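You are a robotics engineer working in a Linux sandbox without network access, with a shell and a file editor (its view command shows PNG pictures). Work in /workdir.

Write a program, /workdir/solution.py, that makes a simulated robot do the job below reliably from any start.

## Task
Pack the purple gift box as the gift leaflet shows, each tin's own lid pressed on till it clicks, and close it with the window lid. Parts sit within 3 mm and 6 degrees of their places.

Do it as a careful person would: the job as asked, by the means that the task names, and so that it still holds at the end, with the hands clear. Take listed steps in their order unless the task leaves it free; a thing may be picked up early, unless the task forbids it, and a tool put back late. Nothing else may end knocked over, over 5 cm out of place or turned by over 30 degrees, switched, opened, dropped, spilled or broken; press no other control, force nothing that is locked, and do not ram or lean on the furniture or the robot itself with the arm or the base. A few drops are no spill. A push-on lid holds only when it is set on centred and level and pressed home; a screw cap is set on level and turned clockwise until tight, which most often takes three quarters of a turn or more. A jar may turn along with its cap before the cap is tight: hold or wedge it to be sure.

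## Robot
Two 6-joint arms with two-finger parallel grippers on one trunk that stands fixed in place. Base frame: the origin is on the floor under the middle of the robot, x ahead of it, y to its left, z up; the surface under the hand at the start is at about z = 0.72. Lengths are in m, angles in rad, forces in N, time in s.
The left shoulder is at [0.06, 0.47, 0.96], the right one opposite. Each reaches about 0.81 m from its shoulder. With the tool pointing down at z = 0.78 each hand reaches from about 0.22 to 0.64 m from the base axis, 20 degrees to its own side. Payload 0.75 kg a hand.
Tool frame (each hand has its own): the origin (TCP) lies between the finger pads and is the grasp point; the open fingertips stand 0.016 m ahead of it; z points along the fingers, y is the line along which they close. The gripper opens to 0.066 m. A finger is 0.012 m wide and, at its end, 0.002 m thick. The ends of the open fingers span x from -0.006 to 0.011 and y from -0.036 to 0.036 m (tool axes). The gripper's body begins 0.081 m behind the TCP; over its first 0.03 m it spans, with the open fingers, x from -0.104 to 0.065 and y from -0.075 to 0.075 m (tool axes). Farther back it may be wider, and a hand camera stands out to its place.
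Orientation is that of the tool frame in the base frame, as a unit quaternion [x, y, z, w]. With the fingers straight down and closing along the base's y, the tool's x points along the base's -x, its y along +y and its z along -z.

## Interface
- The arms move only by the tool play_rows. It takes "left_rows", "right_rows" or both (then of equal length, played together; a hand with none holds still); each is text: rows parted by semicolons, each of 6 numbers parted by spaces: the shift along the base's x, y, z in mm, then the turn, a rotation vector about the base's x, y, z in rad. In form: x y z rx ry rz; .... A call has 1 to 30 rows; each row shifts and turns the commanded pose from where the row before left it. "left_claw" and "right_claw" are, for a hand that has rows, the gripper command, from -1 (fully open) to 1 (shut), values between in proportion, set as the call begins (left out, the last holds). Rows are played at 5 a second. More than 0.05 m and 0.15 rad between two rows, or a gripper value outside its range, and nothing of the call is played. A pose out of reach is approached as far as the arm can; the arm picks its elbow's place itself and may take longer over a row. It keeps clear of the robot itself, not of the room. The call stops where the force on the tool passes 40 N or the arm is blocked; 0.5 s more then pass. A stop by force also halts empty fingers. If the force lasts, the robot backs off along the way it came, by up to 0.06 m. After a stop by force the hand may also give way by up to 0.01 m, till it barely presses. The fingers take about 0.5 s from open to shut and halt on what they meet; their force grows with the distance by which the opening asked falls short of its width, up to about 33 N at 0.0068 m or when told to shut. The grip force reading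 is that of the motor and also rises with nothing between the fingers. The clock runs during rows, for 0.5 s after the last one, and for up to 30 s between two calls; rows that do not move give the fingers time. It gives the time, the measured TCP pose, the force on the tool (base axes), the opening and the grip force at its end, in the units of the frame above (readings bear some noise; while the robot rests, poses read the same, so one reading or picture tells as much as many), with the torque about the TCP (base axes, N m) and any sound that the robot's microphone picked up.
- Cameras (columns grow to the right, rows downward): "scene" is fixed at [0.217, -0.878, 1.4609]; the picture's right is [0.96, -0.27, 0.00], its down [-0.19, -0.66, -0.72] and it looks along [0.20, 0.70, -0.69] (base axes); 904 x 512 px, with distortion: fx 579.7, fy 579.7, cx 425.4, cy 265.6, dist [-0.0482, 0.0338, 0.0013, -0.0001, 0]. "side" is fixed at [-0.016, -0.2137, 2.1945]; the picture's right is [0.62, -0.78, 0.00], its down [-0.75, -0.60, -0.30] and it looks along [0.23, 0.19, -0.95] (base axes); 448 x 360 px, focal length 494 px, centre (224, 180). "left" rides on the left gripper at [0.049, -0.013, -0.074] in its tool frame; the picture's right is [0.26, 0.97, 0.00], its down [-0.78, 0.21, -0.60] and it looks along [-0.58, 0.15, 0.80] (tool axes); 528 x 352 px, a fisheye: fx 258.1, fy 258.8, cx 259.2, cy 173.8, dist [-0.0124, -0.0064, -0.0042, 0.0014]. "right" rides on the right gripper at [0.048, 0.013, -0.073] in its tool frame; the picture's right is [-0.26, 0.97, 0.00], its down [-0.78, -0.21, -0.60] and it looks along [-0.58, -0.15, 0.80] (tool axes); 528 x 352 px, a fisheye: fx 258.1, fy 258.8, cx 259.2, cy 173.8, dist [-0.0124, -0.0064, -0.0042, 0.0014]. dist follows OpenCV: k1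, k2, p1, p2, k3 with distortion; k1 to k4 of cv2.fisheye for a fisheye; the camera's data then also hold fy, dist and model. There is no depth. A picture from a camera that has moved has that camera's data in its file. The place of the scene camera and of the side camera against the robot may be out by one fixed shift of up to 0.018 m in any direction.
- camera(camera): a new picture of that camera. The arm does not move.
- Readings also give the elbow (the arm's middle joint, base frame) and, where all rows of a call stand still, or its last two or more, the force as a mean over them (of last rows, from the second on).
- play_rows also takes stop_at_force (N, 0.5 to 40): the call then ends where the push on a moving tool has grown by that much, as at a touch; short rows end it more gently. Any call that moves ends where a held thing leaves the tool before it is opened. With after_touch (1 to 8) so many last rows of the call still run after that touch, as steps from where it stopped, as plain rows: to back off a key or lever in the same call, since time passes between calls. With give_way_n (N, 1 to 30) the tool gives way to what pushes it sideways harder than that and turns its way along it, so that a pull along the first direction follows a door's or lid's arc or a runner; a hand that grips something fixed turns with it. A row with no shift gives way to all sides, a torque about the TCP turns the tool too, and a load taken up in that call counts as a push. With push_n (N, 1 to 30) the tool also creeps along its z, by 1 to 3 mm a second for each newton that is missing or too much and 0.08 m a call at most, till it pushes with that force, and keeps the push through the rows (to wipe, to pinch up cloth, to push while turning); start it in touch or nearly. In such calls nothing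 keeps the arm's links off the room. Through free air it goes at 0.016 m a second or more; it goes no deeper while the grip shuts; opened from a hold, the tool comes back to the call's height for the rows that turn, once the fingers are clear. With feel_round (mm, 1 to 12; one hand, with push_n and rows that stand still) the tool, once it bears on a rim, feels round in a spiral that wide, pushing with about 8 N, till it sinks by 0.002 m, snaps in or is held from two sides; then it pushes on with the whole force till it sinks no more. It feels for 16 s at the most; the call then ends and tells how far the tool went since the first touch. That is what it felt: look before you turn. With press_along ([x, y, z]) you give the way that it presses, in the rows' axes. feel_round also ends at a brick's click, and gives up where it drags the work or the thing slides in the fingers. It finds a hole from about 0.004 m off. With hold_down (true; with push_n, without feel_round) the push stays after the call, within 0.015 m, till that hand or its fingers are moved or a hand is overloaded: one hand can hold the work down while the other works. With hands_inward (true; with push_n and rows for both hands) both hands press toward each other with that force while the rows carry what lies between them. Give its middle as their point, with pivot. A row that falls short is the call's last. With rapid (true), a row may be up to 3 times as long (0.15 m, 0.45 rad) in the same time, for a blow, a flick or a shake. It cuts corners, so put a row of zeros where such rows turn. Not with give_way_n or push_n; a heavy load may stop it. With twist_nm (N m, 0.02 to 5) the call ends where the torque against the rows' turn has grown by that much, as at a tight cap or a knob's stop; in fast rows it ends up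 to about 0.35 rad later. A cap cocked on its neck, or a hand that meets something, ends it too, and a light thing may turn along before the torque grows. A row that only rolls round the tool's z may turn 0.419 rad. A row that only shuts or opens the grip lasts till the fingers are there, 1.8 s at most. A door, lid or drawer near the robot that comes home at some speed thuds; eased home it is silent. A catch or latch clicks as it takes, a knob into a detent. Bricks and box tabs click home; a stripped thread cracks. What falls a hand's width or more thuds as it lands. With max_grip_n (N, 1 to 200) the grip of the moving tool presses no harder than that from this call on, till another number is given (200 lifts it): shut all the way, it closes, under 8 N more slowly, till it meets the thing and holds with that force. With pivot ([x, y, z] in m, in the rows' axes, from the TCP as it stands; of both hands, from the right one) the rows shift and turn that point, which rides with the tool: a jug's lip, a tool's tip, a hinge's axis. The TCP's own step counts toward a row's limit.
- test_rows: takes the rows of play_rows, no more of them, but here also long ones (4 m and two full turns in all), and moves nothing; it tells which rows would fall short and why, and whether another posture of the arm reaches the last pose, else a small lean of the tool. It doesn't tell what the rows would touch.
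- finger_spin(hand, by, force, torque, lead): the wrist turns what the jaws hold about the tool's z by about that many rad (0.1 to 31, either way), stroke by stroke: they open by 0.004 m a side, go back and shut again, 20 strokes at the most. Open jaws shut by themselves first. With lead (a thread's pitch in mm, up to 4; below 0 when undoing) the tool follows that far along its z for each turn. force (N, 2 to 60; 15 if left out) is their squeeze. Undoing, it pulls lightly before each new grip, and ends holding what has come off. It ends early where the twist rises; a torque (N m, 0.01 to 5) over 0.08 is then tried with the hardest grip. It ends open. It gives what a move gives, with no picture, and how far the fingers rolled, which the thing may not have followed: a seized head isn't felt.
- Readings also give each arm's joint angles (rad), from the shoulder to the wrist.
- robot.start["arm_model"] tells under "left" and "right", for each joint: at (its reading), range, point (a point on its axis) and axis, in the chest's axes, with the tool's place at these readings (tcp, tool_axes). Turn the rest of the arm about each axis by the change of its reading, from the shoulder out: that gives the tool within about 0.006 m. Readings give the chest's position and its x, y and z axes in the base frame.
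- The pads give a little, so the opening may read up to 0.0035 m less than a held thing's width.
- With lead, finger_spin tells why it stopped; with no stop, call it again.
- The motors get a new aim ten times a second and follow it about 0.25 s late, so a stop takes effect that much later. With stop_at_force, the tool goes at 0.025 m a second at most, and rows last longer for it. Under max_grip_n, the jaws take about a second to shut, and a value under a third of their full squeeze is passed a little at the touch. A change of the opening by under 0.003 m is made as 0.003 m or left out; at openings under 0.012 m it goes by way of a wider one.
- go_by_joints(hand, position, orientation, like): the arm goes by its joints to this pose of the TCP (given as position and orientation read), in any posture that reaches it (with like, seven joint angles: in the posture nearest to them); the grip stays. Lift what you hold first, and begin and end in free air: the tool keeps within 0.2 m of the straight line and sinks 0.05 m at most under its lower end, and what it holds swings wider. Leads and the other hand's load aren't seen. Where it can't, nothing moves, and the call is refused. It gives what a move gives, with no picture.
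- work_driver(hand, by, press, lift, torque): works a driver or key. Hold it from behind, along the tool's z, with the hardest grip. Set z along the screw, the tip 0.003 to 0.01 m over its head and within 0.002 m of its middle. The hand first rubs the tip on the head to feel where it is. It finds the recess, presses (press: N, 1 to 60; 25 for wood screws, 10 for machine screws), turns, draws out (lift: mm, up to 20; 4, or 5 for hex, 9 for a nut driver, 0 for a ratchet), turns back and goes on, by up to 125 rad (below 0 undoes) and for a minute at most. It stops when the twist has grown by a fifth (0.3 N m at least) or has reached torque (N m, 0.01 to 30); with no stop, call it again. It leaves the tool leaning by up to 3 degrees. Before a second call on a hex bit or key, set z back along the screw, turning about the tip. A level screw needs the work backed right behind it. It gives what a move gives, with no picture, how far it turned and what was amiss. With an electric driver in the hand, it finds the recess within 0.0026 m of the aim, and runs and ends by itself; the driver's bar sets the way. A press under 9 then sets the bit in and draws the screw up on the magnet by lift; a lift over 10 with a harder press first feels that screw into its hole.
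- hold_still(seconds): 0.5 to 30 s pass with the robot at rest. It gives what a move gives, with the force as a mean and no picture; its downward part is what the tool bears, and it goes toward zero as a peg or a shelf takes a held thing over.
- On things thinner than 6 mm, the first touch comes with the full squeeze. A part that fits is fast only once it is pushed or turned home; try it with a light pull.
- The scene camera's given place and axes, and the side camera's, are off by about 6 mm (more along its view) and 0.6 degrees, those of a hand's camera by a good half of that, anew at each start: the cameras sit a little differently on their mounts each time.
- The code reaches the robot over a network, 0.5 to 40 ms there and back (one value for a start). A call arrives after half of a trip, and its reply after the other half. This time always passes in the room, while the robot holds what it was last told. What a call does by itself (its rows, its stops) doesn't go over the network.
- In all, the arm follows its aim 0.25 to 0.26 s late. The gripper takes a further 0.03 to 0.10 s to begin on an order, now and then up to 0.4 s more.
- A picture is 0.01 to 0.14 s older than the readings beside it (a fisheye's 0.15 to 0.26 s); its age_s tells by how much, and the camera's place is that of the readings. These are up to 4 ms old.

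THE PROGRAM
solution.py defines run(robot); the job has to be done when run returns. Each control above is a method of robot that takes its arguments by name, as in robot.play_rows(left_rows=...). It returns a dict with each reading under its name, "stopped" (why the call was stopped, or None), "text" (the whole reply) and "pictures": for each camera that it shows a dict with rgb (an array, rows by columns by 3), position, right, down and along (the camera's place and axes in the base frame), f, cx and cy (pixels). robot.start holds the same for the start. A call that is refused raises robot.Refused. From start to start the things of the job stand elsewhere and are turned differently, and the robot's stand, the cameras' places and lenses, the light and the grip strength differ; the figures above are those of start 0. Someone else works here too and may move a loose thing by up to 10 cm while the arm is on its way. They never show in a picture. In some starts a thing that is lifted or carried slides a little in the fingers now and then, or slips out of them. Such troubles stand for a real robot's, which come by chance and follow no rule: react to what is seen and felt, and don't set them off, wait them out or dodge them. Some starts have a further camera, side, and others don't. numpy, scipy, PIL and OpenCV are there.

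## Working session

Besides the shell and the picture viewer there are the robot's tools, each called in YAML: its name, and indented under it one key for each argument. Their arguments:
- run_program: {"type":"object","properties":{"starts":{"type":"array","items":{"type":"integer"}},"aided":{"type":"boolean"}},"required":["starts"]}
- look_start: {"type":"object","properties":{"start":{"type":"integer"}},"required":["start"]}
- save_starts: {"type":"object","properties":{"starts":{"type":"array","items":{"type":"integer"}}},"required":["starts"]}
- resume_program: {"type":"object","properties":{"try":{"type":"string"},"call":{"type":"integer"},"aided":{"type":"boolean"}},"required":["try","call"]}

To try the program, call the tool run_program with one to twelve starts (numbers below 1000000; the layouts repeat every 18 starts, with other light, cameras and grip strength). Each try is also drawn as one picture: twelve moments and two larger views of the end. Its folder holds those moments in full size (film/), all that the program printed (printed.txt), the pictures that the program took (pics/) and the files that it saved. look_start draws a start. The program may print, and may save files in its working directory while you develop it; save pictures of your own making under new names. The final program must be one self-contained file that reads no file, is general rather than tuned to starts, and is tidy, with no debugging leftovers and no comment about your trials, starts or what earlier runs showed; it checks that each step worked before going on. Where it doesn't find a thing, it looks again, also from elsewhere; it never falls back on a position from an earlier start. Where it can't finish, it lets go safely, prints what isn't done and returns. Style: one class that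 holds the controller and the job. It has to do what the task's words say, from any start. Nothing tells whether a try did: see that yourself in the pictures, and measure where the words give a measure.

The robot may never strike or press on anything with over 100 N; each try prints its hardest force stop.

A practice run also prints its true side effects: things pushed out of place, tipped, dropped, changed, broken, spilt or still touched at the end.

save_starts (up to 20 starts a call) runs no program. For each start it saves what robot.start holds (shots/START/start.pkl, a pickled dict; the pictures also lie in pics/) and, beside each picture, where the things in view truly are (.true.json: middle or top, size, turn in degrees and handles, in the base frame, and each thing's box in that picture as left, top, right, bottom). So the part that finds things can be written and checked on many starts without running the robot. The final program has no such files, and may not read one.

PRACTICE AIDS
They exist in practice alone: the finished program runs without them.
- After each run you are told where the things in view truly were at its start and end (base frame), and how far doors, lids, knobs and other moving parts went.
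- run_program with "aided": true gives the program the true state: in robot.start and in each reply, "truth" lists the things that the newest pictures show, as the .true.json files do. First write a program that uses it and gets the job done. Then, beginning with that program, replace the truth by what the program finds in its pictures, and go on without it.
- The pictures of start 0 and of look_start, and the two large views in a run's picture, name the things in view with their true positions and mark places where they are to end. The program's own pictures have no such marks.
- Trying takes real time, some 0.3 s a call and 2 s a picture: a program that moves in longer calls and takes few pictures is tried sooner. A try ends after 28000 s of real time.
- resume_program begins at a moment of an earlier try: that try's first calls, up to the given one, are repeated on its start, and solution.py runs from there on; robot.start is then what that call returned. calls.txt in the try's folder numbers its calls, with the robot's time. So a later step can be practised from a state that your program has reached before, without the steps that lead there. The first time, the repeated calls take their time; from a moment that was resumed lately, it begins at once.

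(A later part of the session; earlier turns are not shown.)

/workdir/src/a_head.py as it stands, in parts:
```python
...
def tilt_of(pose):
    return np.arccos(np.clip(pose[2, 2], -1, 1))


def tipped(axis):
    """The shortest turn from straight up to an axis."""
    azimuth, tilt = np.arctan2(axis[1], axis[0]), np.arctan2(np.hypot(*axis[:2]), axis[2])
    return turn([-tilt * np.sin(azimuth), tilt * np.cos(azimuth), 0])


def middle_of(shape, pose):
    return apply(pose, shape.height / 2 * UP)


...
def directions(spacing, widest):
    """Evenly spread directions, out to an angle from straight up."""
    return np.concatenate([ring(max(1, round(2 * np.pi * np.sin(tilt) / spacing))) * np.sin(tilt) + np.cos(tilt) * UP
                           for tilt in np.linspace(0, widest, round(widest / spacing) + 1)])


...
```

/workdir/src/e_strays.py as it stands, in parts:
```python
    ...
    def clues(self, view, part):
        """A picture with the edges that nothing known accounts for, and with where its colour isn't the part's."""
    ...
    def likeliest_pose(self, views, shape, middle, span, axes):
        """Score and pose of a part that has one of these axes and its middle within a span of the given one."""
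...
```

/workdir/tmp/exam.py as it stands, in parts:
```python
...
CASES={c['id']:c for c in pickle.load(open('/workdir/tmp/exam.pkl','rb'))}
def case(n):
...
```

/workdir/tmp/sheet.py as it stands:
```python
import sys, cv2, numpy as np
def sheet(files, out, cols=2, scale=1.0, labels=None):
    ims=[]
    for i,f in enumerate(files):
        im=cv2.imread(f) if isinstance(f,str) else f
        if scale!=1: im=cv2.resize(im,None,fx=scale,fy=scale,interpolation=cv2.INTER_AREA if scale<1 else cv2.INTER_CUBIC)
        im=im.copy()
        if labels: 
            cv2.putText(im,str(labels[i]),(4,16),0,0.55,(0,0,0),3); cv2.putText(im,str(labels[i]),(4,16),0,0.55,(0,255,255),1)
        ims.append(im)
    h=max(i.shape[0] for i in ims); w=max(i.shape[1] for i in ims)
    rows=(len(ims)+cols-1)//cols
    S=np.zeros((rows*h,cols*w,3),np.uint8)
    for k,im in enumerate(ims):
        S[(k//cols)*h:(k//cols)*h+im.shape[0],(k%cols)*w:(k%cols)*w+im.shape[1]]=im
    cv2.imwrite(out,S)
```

```bash
cd /workdir && sed -n 1790,2124p solution.py
```

```text
        for _ in range(2):
            goal = self.plan_station()
            if goal is None:
                return
            hand, pinch = self.plan_pinch(goal)
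            self.use(hand)
            self.grip(hand, 0.016, rows=1)
            self.travel(hand, lifted(self.box @ pinch, 0.04))
            box = self.refit_box(self.look(hand))
            if box is None:
                raise RuntimeError("the box isn't where it was")
            self.move(hand, lifted(box @ pinch, 0.012), 0.01)
            self.move(hand, box @ pinch, 0.004, learn=False)
            self.grip(hand, 0, 25, 6)
            pinch, step = inverse(self.box) @ self.tool(hand), difference(goal, self.box)
            way = [lifted(nudged(self.box, step * share) @ pinch, 0.0015) for share in np.linspace(0.1, 1, 10)]
            self.follow(hand, [self.joints_for(hand, pose) for pose in way], 0.01, 1, learn=False)
            self.move_box(self.tool(hand) @ inverse(pinch))
            self.grip(hand, 0.016, rows=4)
            self.rise(hand, TABLE + 0.09)
            self.grip(hand, OPEN, rows=1)
            self.revisit_box(hand)

    # ---------------------------------------------------------------- the window lid

    def fit_cover(self, view, guesses, spread, reaches):
        """The window lid's pose in a picture, or None if it isn't near any of the guesses."""
        fits = [self.fit_edges(view, self.cover_edges, guess, firmness(spread, guess[:3, :3]), reaches) for guess in guesses]
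        pose, _, fitting, seen = max(fits, key=lambda fit: fit[2])
        return pose if fitting >= max(18, 0.45 * seen) else None

    def sight_cover(self):
        """Measures the window lid from above, after looking about for it if it has moved."""
        for _ in range(3):
            hand = self.nearest_hand(self.cover[:3, 3])
            self.use(hand)
            self.grip(hand, OPEN, rows=1)
            self.travel(hand, self.viewpoint(hand, self.cover[:3, 3], 0.22, leans=(-0.1, 0.05, 0.2, 0.35)))
            level = flat(*self.cover[:2, 3], TABLE + MAT + COVER[2], yaw_of(self.cover))
            guesses = [self.cover, level, lifted(level, 0.02), lifted(level, 0.04)]
            guesses += [nudged(level, np.r_[0.02 * UP, 0.18 * axis]) for axis in ring(8)]
            pose = self.fit_cover(self.look(hand), guesses, [0.02, 0.02, 0.01, 0.06, 0.06, 0.1], (14, 10, 7, 5, 3, 2, 2))
            if pose is not None:
                self.cover = pose
                return
            self.search_cover(self.look_about(self.cover[:3, 3], 0.12))
        raise RuntimeError("the window lid is not to be seen")

    def box_is_covered(self):
        return self.cover is not None and np.linalg.norm((self.cover - self.box)[:2, 3]) < 0.16

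    def plan_cover(self, hand, cover):
        """Cost, lean and sides of the best hold on the knot that takes the window lid from a pose onto the box."""
        closed, options = self.box @ flat(0, 0, FLANGE[2] + COVER[2]), []
        for lean in KNOT_LEANS:
            (taking, here), (leaving, there) = self.knot_cost(hand, cover, lean), self.knot_cost(hand, closed, lean)
            options.append((taking + leaving + lean, lean, here, there))
        return min(options)

    def pull_cover(self, hand):
        """Hooks the shut fingers behind the bow and draws the window lid within reach."""
        away = self.cover[:3, 1] * [1, 1, 0]
        away *= np.sign(away @ (self.cover[:3, 3] - self.links[hand]["shoulder"]))
        options = []
        for length in np.arange(0.03, 0.14, 0.01):
            goal = nudged(self.cover, np.r_[-length * away, 0, 0, 0])
            outline = apply(goal, rectangle(*COVER[:2])[0])
            if beyond(self.box, FLANGE, outline).min() > 0.01 and self.ground_at(outline)[:, 1].min() > 0:
                options.append((self.plan_cover(hand, goal)[0] + 2 * length, length))
        cost, length = min(options, default=(9, 0))
        for lean in np.arange(0.2, 0.95, 0.05):
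            axes = attitude(np.arctan2(away[1], away[0]), lean)
            hook = frame(axes, self.cover[:3, 3] + (0.019 + 0.012 * lean) * away + 0.011 * UP - TIP * axes[:, 2])
            if min(self.slack(hand, hook), self.slack(hand, lifted(hook, 0.04))) > 0.003:
                break
        if cost > 3 or self.slack(hand, hook) < 0:
            raise RuntimeError("the window lid is out of reach")
        self.grip(hand, 0, rows=1)
        self.travel(hand, lifted(hook, 0.035))
        self.move(hand, lifted(hook, 0.02), 0.008)
        self.move(hand, hook, 0.005)
        self.move(hand, nudged(hook, np.r_[-(length + 0.005) * away, 0, 0, 0]), 0.008, learn=False)
        self.move(hand, nudged(self.tool(hand), np.r_[0.015 * away + 0.04 * UP, 0, 0, 0]))
        self.cover = nudged(self.cover, np.r_[-length * away, 0, 0, 0])
        self.grip(hand, OPEN, rows=1)

    def check_cover(self, hand):
        """Measures how the window lid sits in the fingers; gives the picture, with the lid's walls and bow blanked."""
        view = self.look(hand)
        if view["opening"] < RIBBON:
            raise RuntimeError("the window lid has slipped out")
        known = view["tool"] @ self.load["held"]
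        for swings in ([0], [-0.2, -0.1, 0.1, 0.2]):
            guesses = [known @ frame(turn([0, swing, 0]), [-0.011 * swing, 0, 0]) for swing in swings]
            pose = self.fit_cover(view, guesses, [0.003, 0.002, 0.002, 0.02, 0.04, 0.03], (8, 6, 4, 3, 2, 2))
            if pose is not None:
                self.load["held"] = inverse(view["tool"]) @ pose
                break
        pose, corners = view["tool"] @ self.load["held"], np.array([[-1, -1, 1], [1, -1, 1], [1, 1, 1], [-1, 1, 1]])
        walls = np.ones_like(view["free"])
        blank(walls, pixels(view, apply(pose, polygon(corners * (np.array(COVER) - 0.004) * [1, 1, -1], 20))), 1)
        view["free"] *= 1 - walls
        blank(view["free"], pixels(view, apply(pose, polygon(corners * [0.042, RIBBON, 0.02]))))
        blank(view["free"], pixels(view, apply(pose, polygon(corners * [COVER[0], RIBBON, 0]))))
        return view

    def take_cover(self, hand, grasp):
        self.grip(hand, 0.04, rows=1)
        self.travel(hand, lifted(self.cover @ grasp, 0.04))
        pose = self.fit_cover(self.look(hand), [self.cover], [0.003, 0.003, 0.002, 0.01, 0.01, 0.02], (7, 5, 3, 2, 2))
        if pose is None:
            raise RuntimeError("the window lid isn't where it was")
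        self.cover = pose
        self.move(hand, lifted(pose @ grasp, 0.02), 0.01)
        self.move(hand, pose @ grasp, 0.004, learn=False)
        width = self.grip(hand, 0, 30, 6)
        if abs(width - 2 * RIBBON) > 0.006:
            raise RuntimeError("the fingers missed the bow")
        self.load = dict(part=None, held=inverse(self.tool(hand)) @ pose)
        self.check_cover(hand)
        self.move(hand, self.drawn_in(hand, lifted(self.tool(hand), 0.06)), 0.01)
        self.check_cover(hand)

    def release_cover(self, hand):
        self.cover, self.load = self.tool(hand) @ self.load["held"], None
        self.grip(hand, 0.04, rows=4)
        self.move(hand, self.drawn_in(hand, lifted(self.tool(hand), 0.05)))

    def lower_cover(self, hand, seat):
        """Brings the held window lid over the box, clear of the leaflet, and lets it down over the walls."""
        tool = self.tool(hand)
        inward = min(0, self.box[0, 3] + 0.02 - (tool @ self.load["held"])[0, 3])
        if inward < -0.01 and self.slack(hand, nudged(tool, np.r_[inward, np.zeros(5)])) > 0:
            self.move(hand, nudged(tool, np.r_[inward, np.zeros(5)]), 0.02)
        self.travel(hand, self.drawn_in(hand, lifted(self.box @ seat @ inverse(self.load["held"]), 0.06)))
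        box = self.refit_box(self.check_cover(hand))
        if box is None:
            raise RuntimeError("the box isn't where it was")
        self.move(hand, lifted(box @ seat @ inverse(self.load["held"]), 0.05), 0.006)
        for _ in range(4):
            self.move(hand, lifted(box @ seat @ inverse(self.load["held"]), 0.032), 0.005)
            again = self.refit_box(self.check_cover(hand))
            box = box if again is None else again
            goal = box @ seat @ inverse(self.load["held"])
            self.move(hand, lifted(goal, 0.025), 0.003)
            self.move(hand, lifted(goal, 0.019), 0.003, learn=False)
            self.sink(hand, 0.026, lifted(goal, 0.005))
            self.check_cover(hand)
            error = difference(self.tool(hand) @ self.load["held"], box @ seat)
            if error[2] < 0.005 and np.linalg.norm(error[3:5]) < 0.06:
                return
        raise RuntimeError("the window lid doesn't go down over the box")

    def put_cover_back(self, hand):
        goal = self.cover_rest @ inverse(self.load["held"])
        options = [goal, self.cover_rest @ flat(0, 0, 0, np.pi) @ inverse(self.load["held"])]
        goal = max(options, key=lambda goal: min(self.slack(hand, goal), 0.001))
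        self.travel(hand, self.drawn_in(hand, lifted(goal, 0.04)))
        self.move(hand, lifted(goal, 0.008), 0.006)
        self.sink(hand, 0.02)
        self.release_cover(hand)

    def is_closed(self):
        """Whether the window lid, as last measured, sits level on the box's flange."""
        error = difference(self.cover, self.box @ flat(0, 0, FLANGE[2] + COVER[2]))
        turned = wrap(yaw_of(self.cover) - yaw_of(self.box), np.pi)
        return np.linalg.norm(error[:2]) < 0.015 and error[2] < 0.005 and tilt_of(self.cover) < 0.05 and abs(turned) < 0.12

    def close(self):
        """Puts the window lid on the box."""
        for _ in range(5):
            self.sight_cover()
            if self.is_closed():
                return
            if not self.box_is_covered():
                self.cover_rest = flat(*self.cover[:3, 3], yaw_of(self.cover))
                self.station_box()
            (cost, lean, here, there), hand = min((self.plan_cover(hand, self.cover), hand) for hand in HANDS)
            if cost > 2.5:
                hand = min(HANDS, key=lambda hand: self.distance(hand, self.cover[:3, 3]))
                self.use(hand)
                self.pull_cover(hand)
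                continue
            self.use(hand)
            self.take_cover(hand, self.knot_grasp(here, lean))
            self.lower_cover(hand, flat(0, 0, FLANGE[2] + COVER[2], there - here))
            self.release_cover(hand)
        raise RuntimeError("the window lid doesn't sit on the box")

    # ---------------------------------------------------------------- the job

    def survey(self):
        """Calibrates both arms on the box, and finds the parts, the window lid and the free ground."""
        self.ground = None
        for part in self.parts:
            part["pose"] = None
        for hand in HANDS:
            self.rebase(hand, self.home(hand))
            self.look(hand)
        views = []
        for hand in HANDS[::-1]:
            self.use(hand)
            if self.box is None:
                self.find_box(hand)
            else:
                self.revisit_box(hand)
            self.calibrate(hand)
            views += self.scan(hand)
        for view in views:
            view["tool"], view["pose"] = self.camera_pose(view)
        self.search_cover(views)
        if self.cover is None:
            raise RuntimeError("the window lid is not to be seen")
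        self.map_ground(views)
        self.locate(views)
        for hand in HANDS:
            if self.missing():
                views += self.scan(hand)
                self.locate(views)
        for part in self.missing():
            raise RuntimeError("the %s is not to be seen" % part["name"])
        self.sort_metals(views)

    def pack(self, part):
        """Brings one part to its place, by way of a free spot where one grasp won't do."""
        if part["seat"] is None and not part["astray"]:
            alike = [other for other in self.parts
                     if other["name"] == part["name"] and other["seat"] is None and not other["astray"]]
            target = self.box @ self.seat_for(part)[0]
            nearest = min(alike, key=lambda other: np.linalg.norm((other["pose"] - target)[:2, 3]))
            part["pose"], nearest["pose"] = nearest["pose"], part["pose"]
        looks = 0
        while part["seat"] is None:
            looks += 1
            if looks > 14:
                raise RuntimeError("the %s can't be brought to the box" % part["name"])
            if part["pose"] is None:
                self.trace(part)
                continue
            self.review_station(part)
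            toppled = tilt_of(part["pose"]) > TOPPLED
            hand, yaw, lean, spot = self.plan_righting(part) if toppled else self.plan_part(part)
            if self.approach(hand, part, yaw, lean) or looks % 3 == 0:
                self.take(hand, part, yaw, lean)
                if toppled:
                    self.set_down(hand, self.plan_rest(hand))
                elif spot is None:
                    self.insert(hand)
                else:
                    self.set_down(hand, spot)
        if part["shape"] is LID and not part["pressed"]:
            self.press(part)

    def review_station(self, part):
        """Thinks about the box's place again when the cups are done with or the box has been moved."""
        stage = part["shape"] in (CUP, REFILL)
        if self.station is None or self.station[0] != stage or np.linalg.norm((self.box - self.station[1])[:2, 3]) > 0.025:
            self.station_box()
            self.station = (stage, self.box)

    def inspect(self):
        """Looks over the packed box; gives the parts that don't sit in their places."""
        sights = self.look_into_box(np.zeros(3), 0.24)
        for part in {part["pocket"]: part for part in self.packed()}.values():
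            misfit = self.measure_seated(sights, part, *self.seat_for(part))[0]
            if misfit > 0.1:
                self.sits(part)
        return [part for part in self.parts if part["seat"] is None]

    def free_hand(self):
        """Gets the working hand clear of everything, and empty."""
        hand = self.working
        part, tool = self.load and self.load["part"], self.tool(hand)
        if self.load and self.reading[hand + "_opening"] < (2 * part["shape"].radius - 0.008 if part else RIBBON):
            if part:
                self.lose(part, tool[:3, 3])
            else:
                self.cover = flat(*tool[:2, 3], self.cover[2, 3], yaw_of(tool @ self.load["held"]))
            self.load = None
        if not self.load:
            self.grip(hand, self.reading[hand + "_opening"] + 0.008)
        self.rise(hand, self.skyline(hand, tool, tool) + self.hang(tool) + 0.03)
        self.rebase(hand)
        if self.holds_cover():
            self.put_cover_back(hand)
        elif self.load:
            self.set_down(hand, self.plan_rest(hand))
        self.grip(hand, OPEN, rows=1)

    def persist(self, step, *arguments):
        """Does a step; after a mishap, frees the hand, finds the box again and tries anew."""
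        for attempt in range(ATTEMPTS):
            try:
                if attempt and self.working:
                    self.free_hand()
                    if self.ground is not None and not self.box_is_covered():
                        self.revisit_box(self.nearest_hand(self.box[:3, 3]))
                return step(*arguments)
            except self.mishaps as mishap:
                print("Mishap:", mishap)
                last = str(mishap)
        raise RuntimeError(last)

    def stand_down(self):
        """Puts down what is still held and parks the arms."""
        for _ in range(3):
            try:
                if self.load:
                    self.free_hand()
                return self.use(None)
            except self.mishaps as mishap:
                print("Mishap:", mishap)

    def work(self):
        try:
            self.persist(self.survey)
            todo = self.parts
            for _ in range(3):
                for part in todo:
                    self.persist(self.pack, part)
                todo = todo and self.persist(self.inspect)
            if todo:
                raise RuntimeError("not all parts sit in their places")
            self.persist(self.close)
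            print("The box is packed and closed.")
        except RuntimeError as mishap:
            left = [part["name"] for part in self.parts
                    if part["seat"] is None or (part["shape"] is LID and not part["pressed"])]
            print("Stopped: %s. Not done: %s." % (mishap, ", ".join(left + ["window lid"])))
        self.stand_down()


def run(robot):
    Packer(robot).work()
```

```bash
cd /workdir && ls bak && cat tmp/ed.py && grep -n '.\{121,\}' src/[a-m]_*.py | grep -v 'self.note\|self.mark\|self.detail' | cut -c1-200; python3 -m pyflakes solution.py 2>&1 | head
```

```text
solution_025.py
src_019
src_020
src_021
src_022
src_023
src_024
src_025
src_026
src_027
src_ctx4
src_ctx7
def sub(p,a,b):
    p='/workdir/src/'+p; t=open(p).read(); assert t.count(a)==1,(p,a,t.count(a)); open(p,'w').write(t.replace(a,b))
def cut(p,a,b,new):
    p='/workdir/src/'+p; t=open(p).read(); i=t.index(a); j=t.index(b,i) if b else len(t); open(p,'w').write(t[:i]+new+t[j:])
src/b_arm.py:98:        self.reading = self.robot.go_by_joints(hand=hand, position=pose[:3, 3].tolist(), orientation=quaternion.tolist())
src/b_arm.py:249:                      "%.1f" % (self.reading[hand + "_force"][2] - free), goal is not None and difference(self.tool(hand), goal)[:3] * 1000)
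src/c_box.py:52:            low, high = (np.maximum(middle[2] + side * shape.height / 2 - points[:, 2], 0) / rays[:, 2] for side in (-1, 1))
src/c_box.py:59:        """Matches the pattern of the insert, its empty pockets, the wall and the ground; gives the best score and pose."""
src/c_box.py:246:            score, guess = self.search_box(view, self.box[:3, 3], span, yaw_of(self.box) + np.arange(-spread, spread, 0.05))
src/d_survey.py:84:        """How high a part's foot is if it stands at these places: on the table, on a mat, across its edge or in the box."""
src/d_survey.py:100:            round_edge = sum(cv2.filter2D(field[..., i], -1, rim * wave(angles)) for i, wave in enumerate((np.cos, np.sin)))
src/e_parts.py:30:        """For each shift of an outline, up to reach pixels: how much of it lies on like edges, and how much in sight."""
src/e_parts.py:125:        """A held part's pose in the tool's frame: a slip has to fit better by as much as it is unlikely at this stage."""
src/e_parts.py:151:        stances = [seat, lifted(seat, rim)] + [frame(turn(angle * axis), seat[:3, 3] + rim / 2 * UP) for axis in ring(12)]
src/e_strays.py:32:        alien = materials(image)[..., :2].any(2) | ((colours > [1.2, 1.15]).all(2) & (colours[..., 1] > 0.7 * colours[..., 0]))
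src/f_plan.py:140:                  None if best[4] is None else best[4][:3, 3] * 1000, np.round([option[0] for option in options], 2).tolist())
src/f_plan.py:220:        outline = np.r_[rectangle(*FLANGE[:2], count=8)[0], [[x * FLANGE[0], y * FLANGE[1], 0] for x in (-1, 1) for y in (-1, 1)]]
src/f_plan.py:240:                    if self.ground_at(apply(goal, rectangle(*WALL[:2], count=2)[0]))[:, 0].max() < 0 and self.way_is_free(goal):
src/f_plan.py:241:                        options.append((self.station_cost(goal) + 0.9 + 3 * np.hypot(x, y) + abs(yaw), len(options), goal))
src/f_plan.py:261:                        options.append((cost + lean + 20 * lever + 0.1 * (hand != self.working), len(options), hand, pinch))
src/h_cover.py:5:        fits = [self.fit_edges(view, self.cover_edges, guess, firmness(spread, guess[:3, :3]), reaches) for guess in guesses]
src/h_cover.py:21:            pose = self.fit_cover(self.look(hand), guesses, [0.02, 0.02, 0.01, 0.06, 0.06, 0.1], (14, 10, 7, 5, 3, 2, 2))
src/h_cover.py:151:        return np.linalg.norm(error[:2]) < 0.015 and error[2] < 0.005 and tilt_of(self.cover) < 0.05 and abs(turned) < 0.12
src/i_job.py:68:        if self.station is None or self.station[0] != stage or np.linalg.norm((self.box - self.station[1])[:2, 3]) > 0.025:
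python3.13: No module named pyflakes
```

```bash
cd /workdir && grep -n 'self.note\|self.mark\|self.detail' src/[a-m]_*.py | cut -c1-170; cat src/z_dev.py | head -50; cat build.sh; tail -5 src/e_parts.py; head -3 src/e_strays.py
```

```text
src/b_arm.py:248:            self.note("   sink %.1f: %.1f" % ((start[2, 3] - height) * 1000, (start[2, 3] - height - lag) * 1000),
src/b_arm.py:268:        self.note("   wriggled")
src/c_box.py:172:            self.note("surprise %.0f" % surprise)
src/c_box.py:250:            self.note("sight", hand, span, "%.2f" % score, fitting, seen, difference(pose, self.box) * 1000)
src/c_box.py:267:            self.note("find", "%.2f" % score, pose[:2, 3] * 1000, np.degrees(yaw_of(pose)))
src/c_box.py:287:        self.note("  box", fitting, seen, difference(pose, self.box) * 1000)
src/d_survey.py:127:                self.note("located", part["name"], top * 1000, "%.2f" % score)
src/d_survey.py:144:            self.note("metals", [entry[0] for entry in found])
src/d_survey.py:165:        self.note("cover", "%.2f" % best[0])
src/e_parts.py:164:        self.detail = (seated, index, shifts[shift][:2] * 1000, counts[0].max())
src/e_strays.py:87:                self.note("suspect %.2f of %d" % (score, len(found)), middle * 1000)
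src/e_strays.py:98:        self.note("examined %.2f" % score, middle_of(shape, pose) * 1000, "tilt %.0f" % np.degrees(tilt_of(pose)))
src/e_strays.py:99:        self.mark(shape, pose)
src/f_plan.py:139:        self.note("plan", part["name"], "%.2f" % best[0], best[1], "yaw %.2f lean %.2f" % best[2:4],
src/f_plan.py:168:        self.note("plan righting", part["name"], "%.2f %.2f" % best[:2], best[2], "yaw %.2f lean %.2f" % best[3:5])
src/f_plan.py:185:        self.note("plan rest %.2f tilt %.2f" % (min(options)[0], tilt_of(min(options)[2])))
src/f_plan.py:243:        self.note("station %.2f -> %.2f of %d" % (present, cost, len(options)))
src/f_plan.py:263:        self.note("pinch %.2f" % cost, hand, pinch[:3, 3] * 1000, difference(goal, self.box) * 1000)
src/g_handle.py:15:            self.note("seen", difference(pose, part["pose"]) * 1000, "foot %.1f tilt %.2f score %.2f" % (
src/g_handle.py:17:            self.mark(shape, pose)
src/g_handle.py:37:        self.note("at grasp", difference(self.tool(hand), grasp) * 1000, self.reading[hand + "_force"])
src/g_handle.py:39:        self.note("width %.1f" % (width * 1000))
src/g_handle.py:56:            self.note("  held", difference(held, self.load["held"]) * 1000, "%.2f" % score)
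src/g_handle.py:57:            self.mark(shape, view["tool"] @ held)
src/g_handle.py:65:        self.note("release %.2f" % cost)
src/g_handle.py:120:            self.note("  -1", difference(self.tool(hand), lifted(goal, rim)) * 1000, self.reading[hand + "_force"])
src/g_handle.py:126:            self.note("  depth %.1f" % (depth * 1000), (pose - target)[:3, 3] * 1000, "%.2f" % tilt)
src/g_handle.py:152:        self.mark(part["shape"], self.box @ pose)
src/g_handle.py:153:        self.note("SEAT", part["name"], "%.2f" % misfit, "%.2f" % self.detail[0], self.really(part, seat))
src/g_handle.py:211:            self.note("   press %.1f" % ((tool[2, 3] - aim[2, 3]) * 1000), difference(self.tool(hand), tool)[:3] * 1000, force)
src/g_handle.py:233:            self.note("pinch at", difference(self.tool(hand), box @ pinch) * 1000, self.reading[hand + "_force"])
src/g_handle.py:235:            self.note("pinched", self.reading[hand + "_opening"])
src/g_handle.py:244:            self.note("dragged", difference(self.box, goal) * 1000)
src/h_cover.py:7:        self.note("  cover", fitting, seen, difference(pose, guesses[0]) * 1000)
src/h_cover.py:8:        self.mark(None, pose)
src/h_cover.py:55:        self.note("pull", cost, length, lean, self.slack(hand, hook))
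src/h_cover.py:97:        self.note("knot", width, difference(self.tool(hand), pose @ grasp) * 1000)
src/h_cover.py:128:            self.note("  at 19", difference(self.tool(hand), lifted(goal, 0.019)) * 1000)
src/h_cover.py:132:            self.note("  down", error * 1000)
src/h_cover.py:150:        self.note("closed?", error[:3] * 1000, tilt_of(self.cover), turned)
src/h_cover.py:163:            self.note("cover plan", cost, lean, here, there, hand)
src/i_job.py:77:            self.note("INSPECT", part["name"], "%.2f" % misfit, "%.2f" % self.detail[0], self.detail[1:])
src/i_job.py:112:                self.note("MISHAP", mishap)

import pickle, time, traceback
np.set_printoptions(precision=1, suppress=True, linewidth=200)
class Dev(Packer):
    def __init__(s, robot):
        s.pics=[]; s.moves=[]; s.tag=''; s.truth=robot.start.get('truth'); s.lines=[]; s.t0=time.time()
        super().__init__(robot)
    def note(s,*a):
        s.lines.append('[%.0f] '%s.reading['clock']+' '.join(str(x) for x in a))
    def mark(s,shape,pose): s.pics[-1].setdefault('marks',[]).append((None if shape is None else shape.edges,pose))
    def really(s,part,seat):
        if not s.truth or part['shape'] is LID: return ''
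        key={'red':'cup','refill':'refill','blue':'match'}.get(part['name'].split()[0],part['name'].split()[0]); c=(s.box@seat)[:2,3]
        T=[t for t in s.truth if key in t['name'] and np.linalg.norm(c-t['centre'][:2])<0.035]
        return [(t['foot_top_z'][0],t['tilt']) for t in T]
    def look(s,camera):
        import sys
        rob=s.robot
        class W:
            def camera(_,camera):
                r=rob.camera(camera=camera); s.truth=r.get('truth'); return r
        s.robot=W()
        try: v=super().look(camera)
        finally: s.robot=rob
        f=sys._getframe(1); tag=f.f_code.co_name+'<'+f.f_back.f_code.co_name
        s.pics.append(dict({k:x for k,x in v.items() if k in('f','fy','cx','cy','dist','model','camera','pose','tool','joints','mount','opening')},jpg=cv2.imencode('.webp',v['rgb'],[cv2.IMWRITE_WEBP_QUALITY,101])[1],tag=tag,truth=s.truth,clock=s.reading['clock'],box=s.box,cover=s.cover,
            load=s.load and (s.load['part'] and s.load['part']['name'],s.load['held']),parts=[(p['pose'],p['seat']) for p in s.parts]))
        s.note('pic',len(s.pics)-1,camera,tag)
        return v
    def play(s,hand,aims,**o):
        q0=s.joints(hand)
        try: super().play(hand,aims,**o)
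        finally:
            s.moves.append((hand,q0,aims[-1],s.joints(hand),{k:v for k,v in s.reading.items() if k not in('truth','pictures','text')},o))
            t=s.reading['text']
            if s.reading['stopped'] or not t.startswith('clock') or 'heard' in s.reading: s.note('!!',s.reading['stopped'],[l for l in t.split('\n') if not l.startswith(('left_','right_','chest','clock')) and 'joints allow' not in l])
    def save(s):
        s.note('real %.0f'%(time.time()-s.t0))
        for k in range(0,len(s.pics),80): pickle.dump(s.pics[k:k+80],open('pics%02d.pkl'%(k//80),'wb'))
        pickle.dump(dict(moves=s.moves,errors=s.errors,balance=s.balance,places=s.places,sightings=s.sightings,cov=s.covariance,links=s.links,ground=s.ground,scenery=s.scenery,start={k:v for k,v in s.robot.start.items() if k!='pictures'}),open('log.pkl','wb'))
        open('log.txt','w').write('\n'.join(s.lines)+'\n')
def run(robot):
    s=Dev(robot)
    try: job(s)
    except Exception: s.note(traceback.format_exc()); raise
    finally: s.save()
#!/bin/bash
cd /workdir; cat src/[a-m]_*.py src/z_dev.py src/$1.py > solution.py; python3 -m py_compile solution.py
        seated = scores[0, np.linalg.norm(shifts, axis=1) < 0.0024].max()
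        index, shift = np.unravel_index(scores.argmax(), scores.shape)
        self.detail = (seated, index, shifts[shift][:2] * 1000, counts[0].max())
        misfit = max(scores.max(), 0.36) - seated if counts[0].max() > 25 * len(sights) else 0.0
        return misfit, nudged(stances[index], np.r_[shifts[shift], 0, 0, 0])

    # ---------------------------------------------------------------- finding parts that have gone astray
```

```bash
cd /workdir && cat tmp/exam.py tmp/q7.py tmp/q8.py | cut -c1-220; ls tmp/*.pkl
```

```text
from off import *
CASES={c['id']:c for c in pickle.load(open('/workdir/tmp/exam.pkl','rb'))}
def case(n):
    c=CASES[n]; L=pickle.load(open(c['f'],'rb'))
    for p in L['pics']: p['rgb']=cv2.imdecode(p['jpg'],1)
    r=R(); r.start=L['start']; s=Packer(r); s.note=s.mark=lambda *a:None
    s.errors=L['errors']; s.balance=L['balance']; s.ground=L['ground']; s.scenery=L['scenery']
    restore(s,L,0); V=[view(s,L,k,False) for k in range(len(L['pics']))]
    s.look_about=lambda *a:V
    return s,V,s.parts[c['k']],c
# collects all close examinations and wide looks of the drop runs
from off import *
import os,re
cases=pickle.load(open('/workdir/tmp/exam.pkl','rb')) if os.path.exists('/workdir/tmp/exam.pkl') else []
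os.makedirs('/workdir/tmp/exam',exist_ok=True)
for d in sorted(glob.glob('/workdir/runs/%s_start*/log.pkl'%sys.argv[1])):
    run=d.split('/')[-2]; L=raw(run); P=L['pics']; names=[x[0] for x in LEAFLET]; seen=set(); prev=''
    for l in open(d.replace('log.pkl','log.txt')):
        w=l.split()
        if len(w)<2: continue
        if w[1]=='pic': i=int(w[2])
        kind='close' if w[1]=='examined' else 'wide' if w[1]=='suspect' and prev!='suspect' and 'look_about' in P[i]['tag'] else None
        prev=w[1]
        if not kind: continue
        j=i
        while P[j-1]['tag']==P[i]['tag']: j-=1
        k=[j for j,(a,b) in enumerate(P[i]['parts']) if a is None][0]; name=names[k]
        place=np.array(re.findall(r'\[(.*?)\]',l)[1].split(),float)/1000
        key={'red':'cup','blue':'match'}.get(name.split()[0],name.split()[0])
        T=sorted([t for q in P[j:i+1] for t in (q['truth'] or []) if key in t['name'] and 'lid' not in name],key=lambda t:np.linalg.norm(t['centre']-place))[:1]
        sig=(kind,name,tuple(np.round(place/0.03)))
        if sig in seen: continue
        seen.add(sig); f='/workdir/tmp/exam/%s_%d.pkl'%(run,i)
        pickle.dump(dict(pics=P[j:i+1],**{a:b for a,b in L.items() if a in('errors','balance','ground','scenery','start')}),open(f,'wb'))
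        cases.append(dict(f=f,id='%s@%d'%(run[-3:],i),kind=kind,k=k,name=name,place=place,truth=T[0] if T else None))
pickle.dump(cases,open('/workdir/tmp/exam.pkl','wb')); print(len(cases))
from exam import *
rows=[]
for n in sys.argv[1:]:
    s,V,part,c=case(n); row=[]; M=[]; s.mark=lambda sh,p:M.append(p); s.note=lambda *a:print(n,*a); s.examine(part,c['place'])
    for v in (V+V)[:4]:
        u=pixels(v,c['place']); im=cv2.getRectSubPix(bgr(v),(120,120),tuple(map(float,u))); im=cv2.resize(im,None,fx=1.5,fy=1.5,interpolation=cv2.INTER_CUBIC)
        for p in (pixels(v,apply(M[-1],s.contours(v,part['shape'],M[-1])[0]))-u+60)*1.5-.5: cv2.circle(im,tuple(int(x) for x in p*16),10,(0,255,0),-1,cv2.LINE_AA,4)
        cv2.putText(im,str(n),(2,14),0,0.5,(0,0,255),1); row.append(im)
    rows.append(np.hstack(row))
if len(rows)%2: rows.append(0*rows[0])
cv2.imwrite('a.png',np.vstack([np.hstack(rows[i:i+2]) for i in range(0,len(rows),2)]))
tmp/exam.pkl
tmp/h1.pkl
tmp/lost.pkl
tmp/m1.pkl
tmp/surv_017_start18.pkl
tmp/surv_017_start21.pkl
tmp/surv_017_start23.pkl
tmp/surv_017_start24.pkl
tmp/surv_017_start25.pkl
tmp/surv_017_start26.pkl
tmp/surv_017_start28.pkl
tmp/surv_017_start30.pkl
tmp/surv_017_start32.pkl
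tmp/surv_019_start19.pkl
tmp/surv_019_start22.pkl
```

```bash
cd /workdir/tmp && cat off.py | cut -c1-200 | head -30; cat > q11.py <<'E'
from exam import *
from multiprocessing import Pool
def one(n):
    s,V,part,c=case(n); shape=part['shape']
    views=[s.clues(v,part) for v in V]
    rough=s.likeliest_pose(views,shape,c['place'],0.02,directions(0.22,np.pi))[1]
    F=[s.likeliest_pose(views,shape,middle_of(shape,rough),0.008,directions(0.07,0.28)@tipped(e*rough[:3,2]).T) for e in(1,-1)]
    F.sort(key=lambda f:tilt_of(f[1]))
    t=c['truth']
    return '%-9s %-11s '%(n,c['name'])+' '.join('%.2f@%3.0f'%(f[0],np.degrees(tilt_of(f[1]))) for f in F)+'  true %s'%((t['tilt'],round(1000*np.linalg.norm(t['centre']-middle_of(shape,rough)))) if t else None,)
if __name__=='__main__':
    ids=[n for n,c in CASES.items() if c['kind']=='close']
    with Pool(6) as p: R_=p.map(one,ids)
    for l in sorted(R_,key=lambda l:l[10:21].split()[-1]): print(l)
E
nproc; timeout 550 python3 q11.py
```

```text
"""offline helper: load a run's log into a Packer"""
import pickle, glob, sys, numpy as np, cv2
sys.path.insert(0,'/workdir/tmp')
from sheet import sheet
src=''.join(open(f).read() for f in sorted(glob.glob('/workdir/src/[a-m]_*.py')))
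exec(compile(src,'packer','exec'),globals())
np.set_printoptions(precision=2,suppress=True,linewidth=200)
class R: Refused=RuntimeError
def raw(run):
    if 'start' not in run: run=run.replace('_','_start')
    L=pickle.load(open(f'/workdir/runs/{run}/log.pkl','rb'))
    if 'pics' not in L: L['pics']=sum((pickle.load(open(f,'rb')) for f in sorted(glob.glob(f'/workdir/runs/{run}/pics*.pkl'))),[])
    return L
def load(run):
    L=raw(run)
    for p in L['pics']:
        if 'jpg' in p: p['rgb']=cv2.imdecode(p['jpg'],1)
    r=R(); r.start=L['start']; s=Packer(r); s.note=lambda *a:None
    s.errors={k:v.copy() for k,v in L['errors'].items()}
    s.balance=L.get('balance',{}); s.ground=L.get('ground'); s.scenery=L.get('scenery',s.scenery); s.mark=lambda *a:None
    return s,L
def view(s,L,i,repose=True):
    v=dict(L['pics'][i])
    if repose and v['camera'] in HANDS: v['tool'],v['pose']=s.camera_pose(v)
    s.prepare(v); return v
def bgr(v): return np.ascontiguousarray(v['rgb'][...,::-1])
def draw(im,v,pts,col=(0,255,0),k=1,closed=True,dots=False):
    uv=(pixels(v,pts)+0.5)*k-0.5
    if dots:
        for p in uv: cv2.circle(im,tuple((p*16).astype(int)),16,col,-1,cv2.LINE_AA,4)
2
140@63    red cup     0.50@  4 0.45@172  true (0, 4)
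135@403   gold lid    0.43@ 22 0.37@158  true None
136@222   black lid   0.72@  4 0.65@176  true None
137@306   gold lid    0.63@ 24 0.57@155  true None
138@259   gold lid    0.75@  4 0.65@172  true None
138@286   silver lid  0.67@  4 0.63@172  true None
139@298   silver lid  0.18@ 79 0.16@102  true None
139@303   silver lid  0.25@ 29 0.22@149  true None
139@308   silver lid  0.23@ 41 0.18@147  true None
139@325   silver lid  0.19@ 66 0.20@113  true None
139@330   silver lid  0.19@ 79 0.17@102  true None
139@335   silver lid  0.17@ 74 0.16@104  true None
139@352   silver lid  0.39@ 19 0.33@156  true None
140@252   silver lid  0.71@  0 0.58@168  true None
135@117   green melt  0.56@  4 0.50@168  true (0, 1)
138@117   green melt  0.47@ 83 0.51@ 89  true (90, 4)
138@130   green melt  0.61@  4 0.51@164  true (0, 6)
137@95    refill      0.65@ 15 0.62@162  true (146, 6)
137@117   refill      0.34@ 11 0.30@169  true (149, 13)
137@122   refill      0.16@ 64 0.16@112  true (149, 35)
137@141   refill      0.57@ 37 0.54@143  true (149, 400)
140@107   refill      0.71@ 11 0.67@169  true (17, 6)
135@344   gold tin    0.59@ 24 0.42@152  true (22, 2)
135@363   black tin   0.74@  0 0.51@172  true (0, 2)
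135@383   silver tin  0.66@  0 0.45@172  true (0, 1)
136@152   gold tin    0.62@ 11 0.47@165  true (12, 5)
136@172   black tin   0.51@ 68 0.43@112  true (67, 5)
136@195   silver tin  0.63@  0 0.42@164  true (0, 6)
137@220   gold tin    0.68@  0 0.46@172  true (0, 9)
137@240   black tin   0.51@ 91 0.44@ 91  true (90, 8)
137@253   black tin   0.46@ 90 0.41@ 90  true (90, 9)
137@266   black tin   0.74@  0 0.52@172  true (0, 10)
137@286   silver tin  0.48@ 16 0.39@164  true (18, 11)
138@174   gold tin    0.65@ 17 0.45@159  true (17, 7)
138@194   black tin   0.51@ 91 0.43@ 91  true (90, 8)
138@207   black tin   0.44@ 90 0.56@ 90  true (90, 8)
138@220   black tin   0.71@  0 0.49@172  true (0, 8)
138@240   silver tin  0.66@  0 0.44@164  true (0, 6)
139@227   gold tin    0.58@  0 0.39@164  true (0, 4)
139@247   black tin   0.62@ 11 0.43@169  true (10, 3)
139@263   silver tin  0.63@  8 0.46@164  true (0, 4)
140@175   gold tin    0.69@  9 0.49@167  true (9, 2)
140@195   black tin   0.71@  0 0.47@172  true (0, 2)
140@215   silver tin  0.62@  0 0.44@164  true (0, 3)
135@142   blue tube   0.59@ 86 0.58@ 90  true (90, 2)
135@176   blue tube   0.54@ 86 0.56@ 93  true (90, 2)
136@133   blue tube   0.70@  0 0.66@180  true (0, 3)
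137@201   blue tube   0.54@  0 0.49@180  true (0, 8)
138@155   blue tube   0.66@  0 0.61@180  true (0, 8)
139@130   blue tube   0.63@ 87 0.64@ 94  true (90, 4)
139@143   blue tube   0.51@ 90 0.51@ 90  true (90, 4)
139@156   blue tube   0.58@ 87 0.58@ 94  true (90, 5)
140@156   blue tube   0.64@  0 0.59@180  true (0, 2)
```

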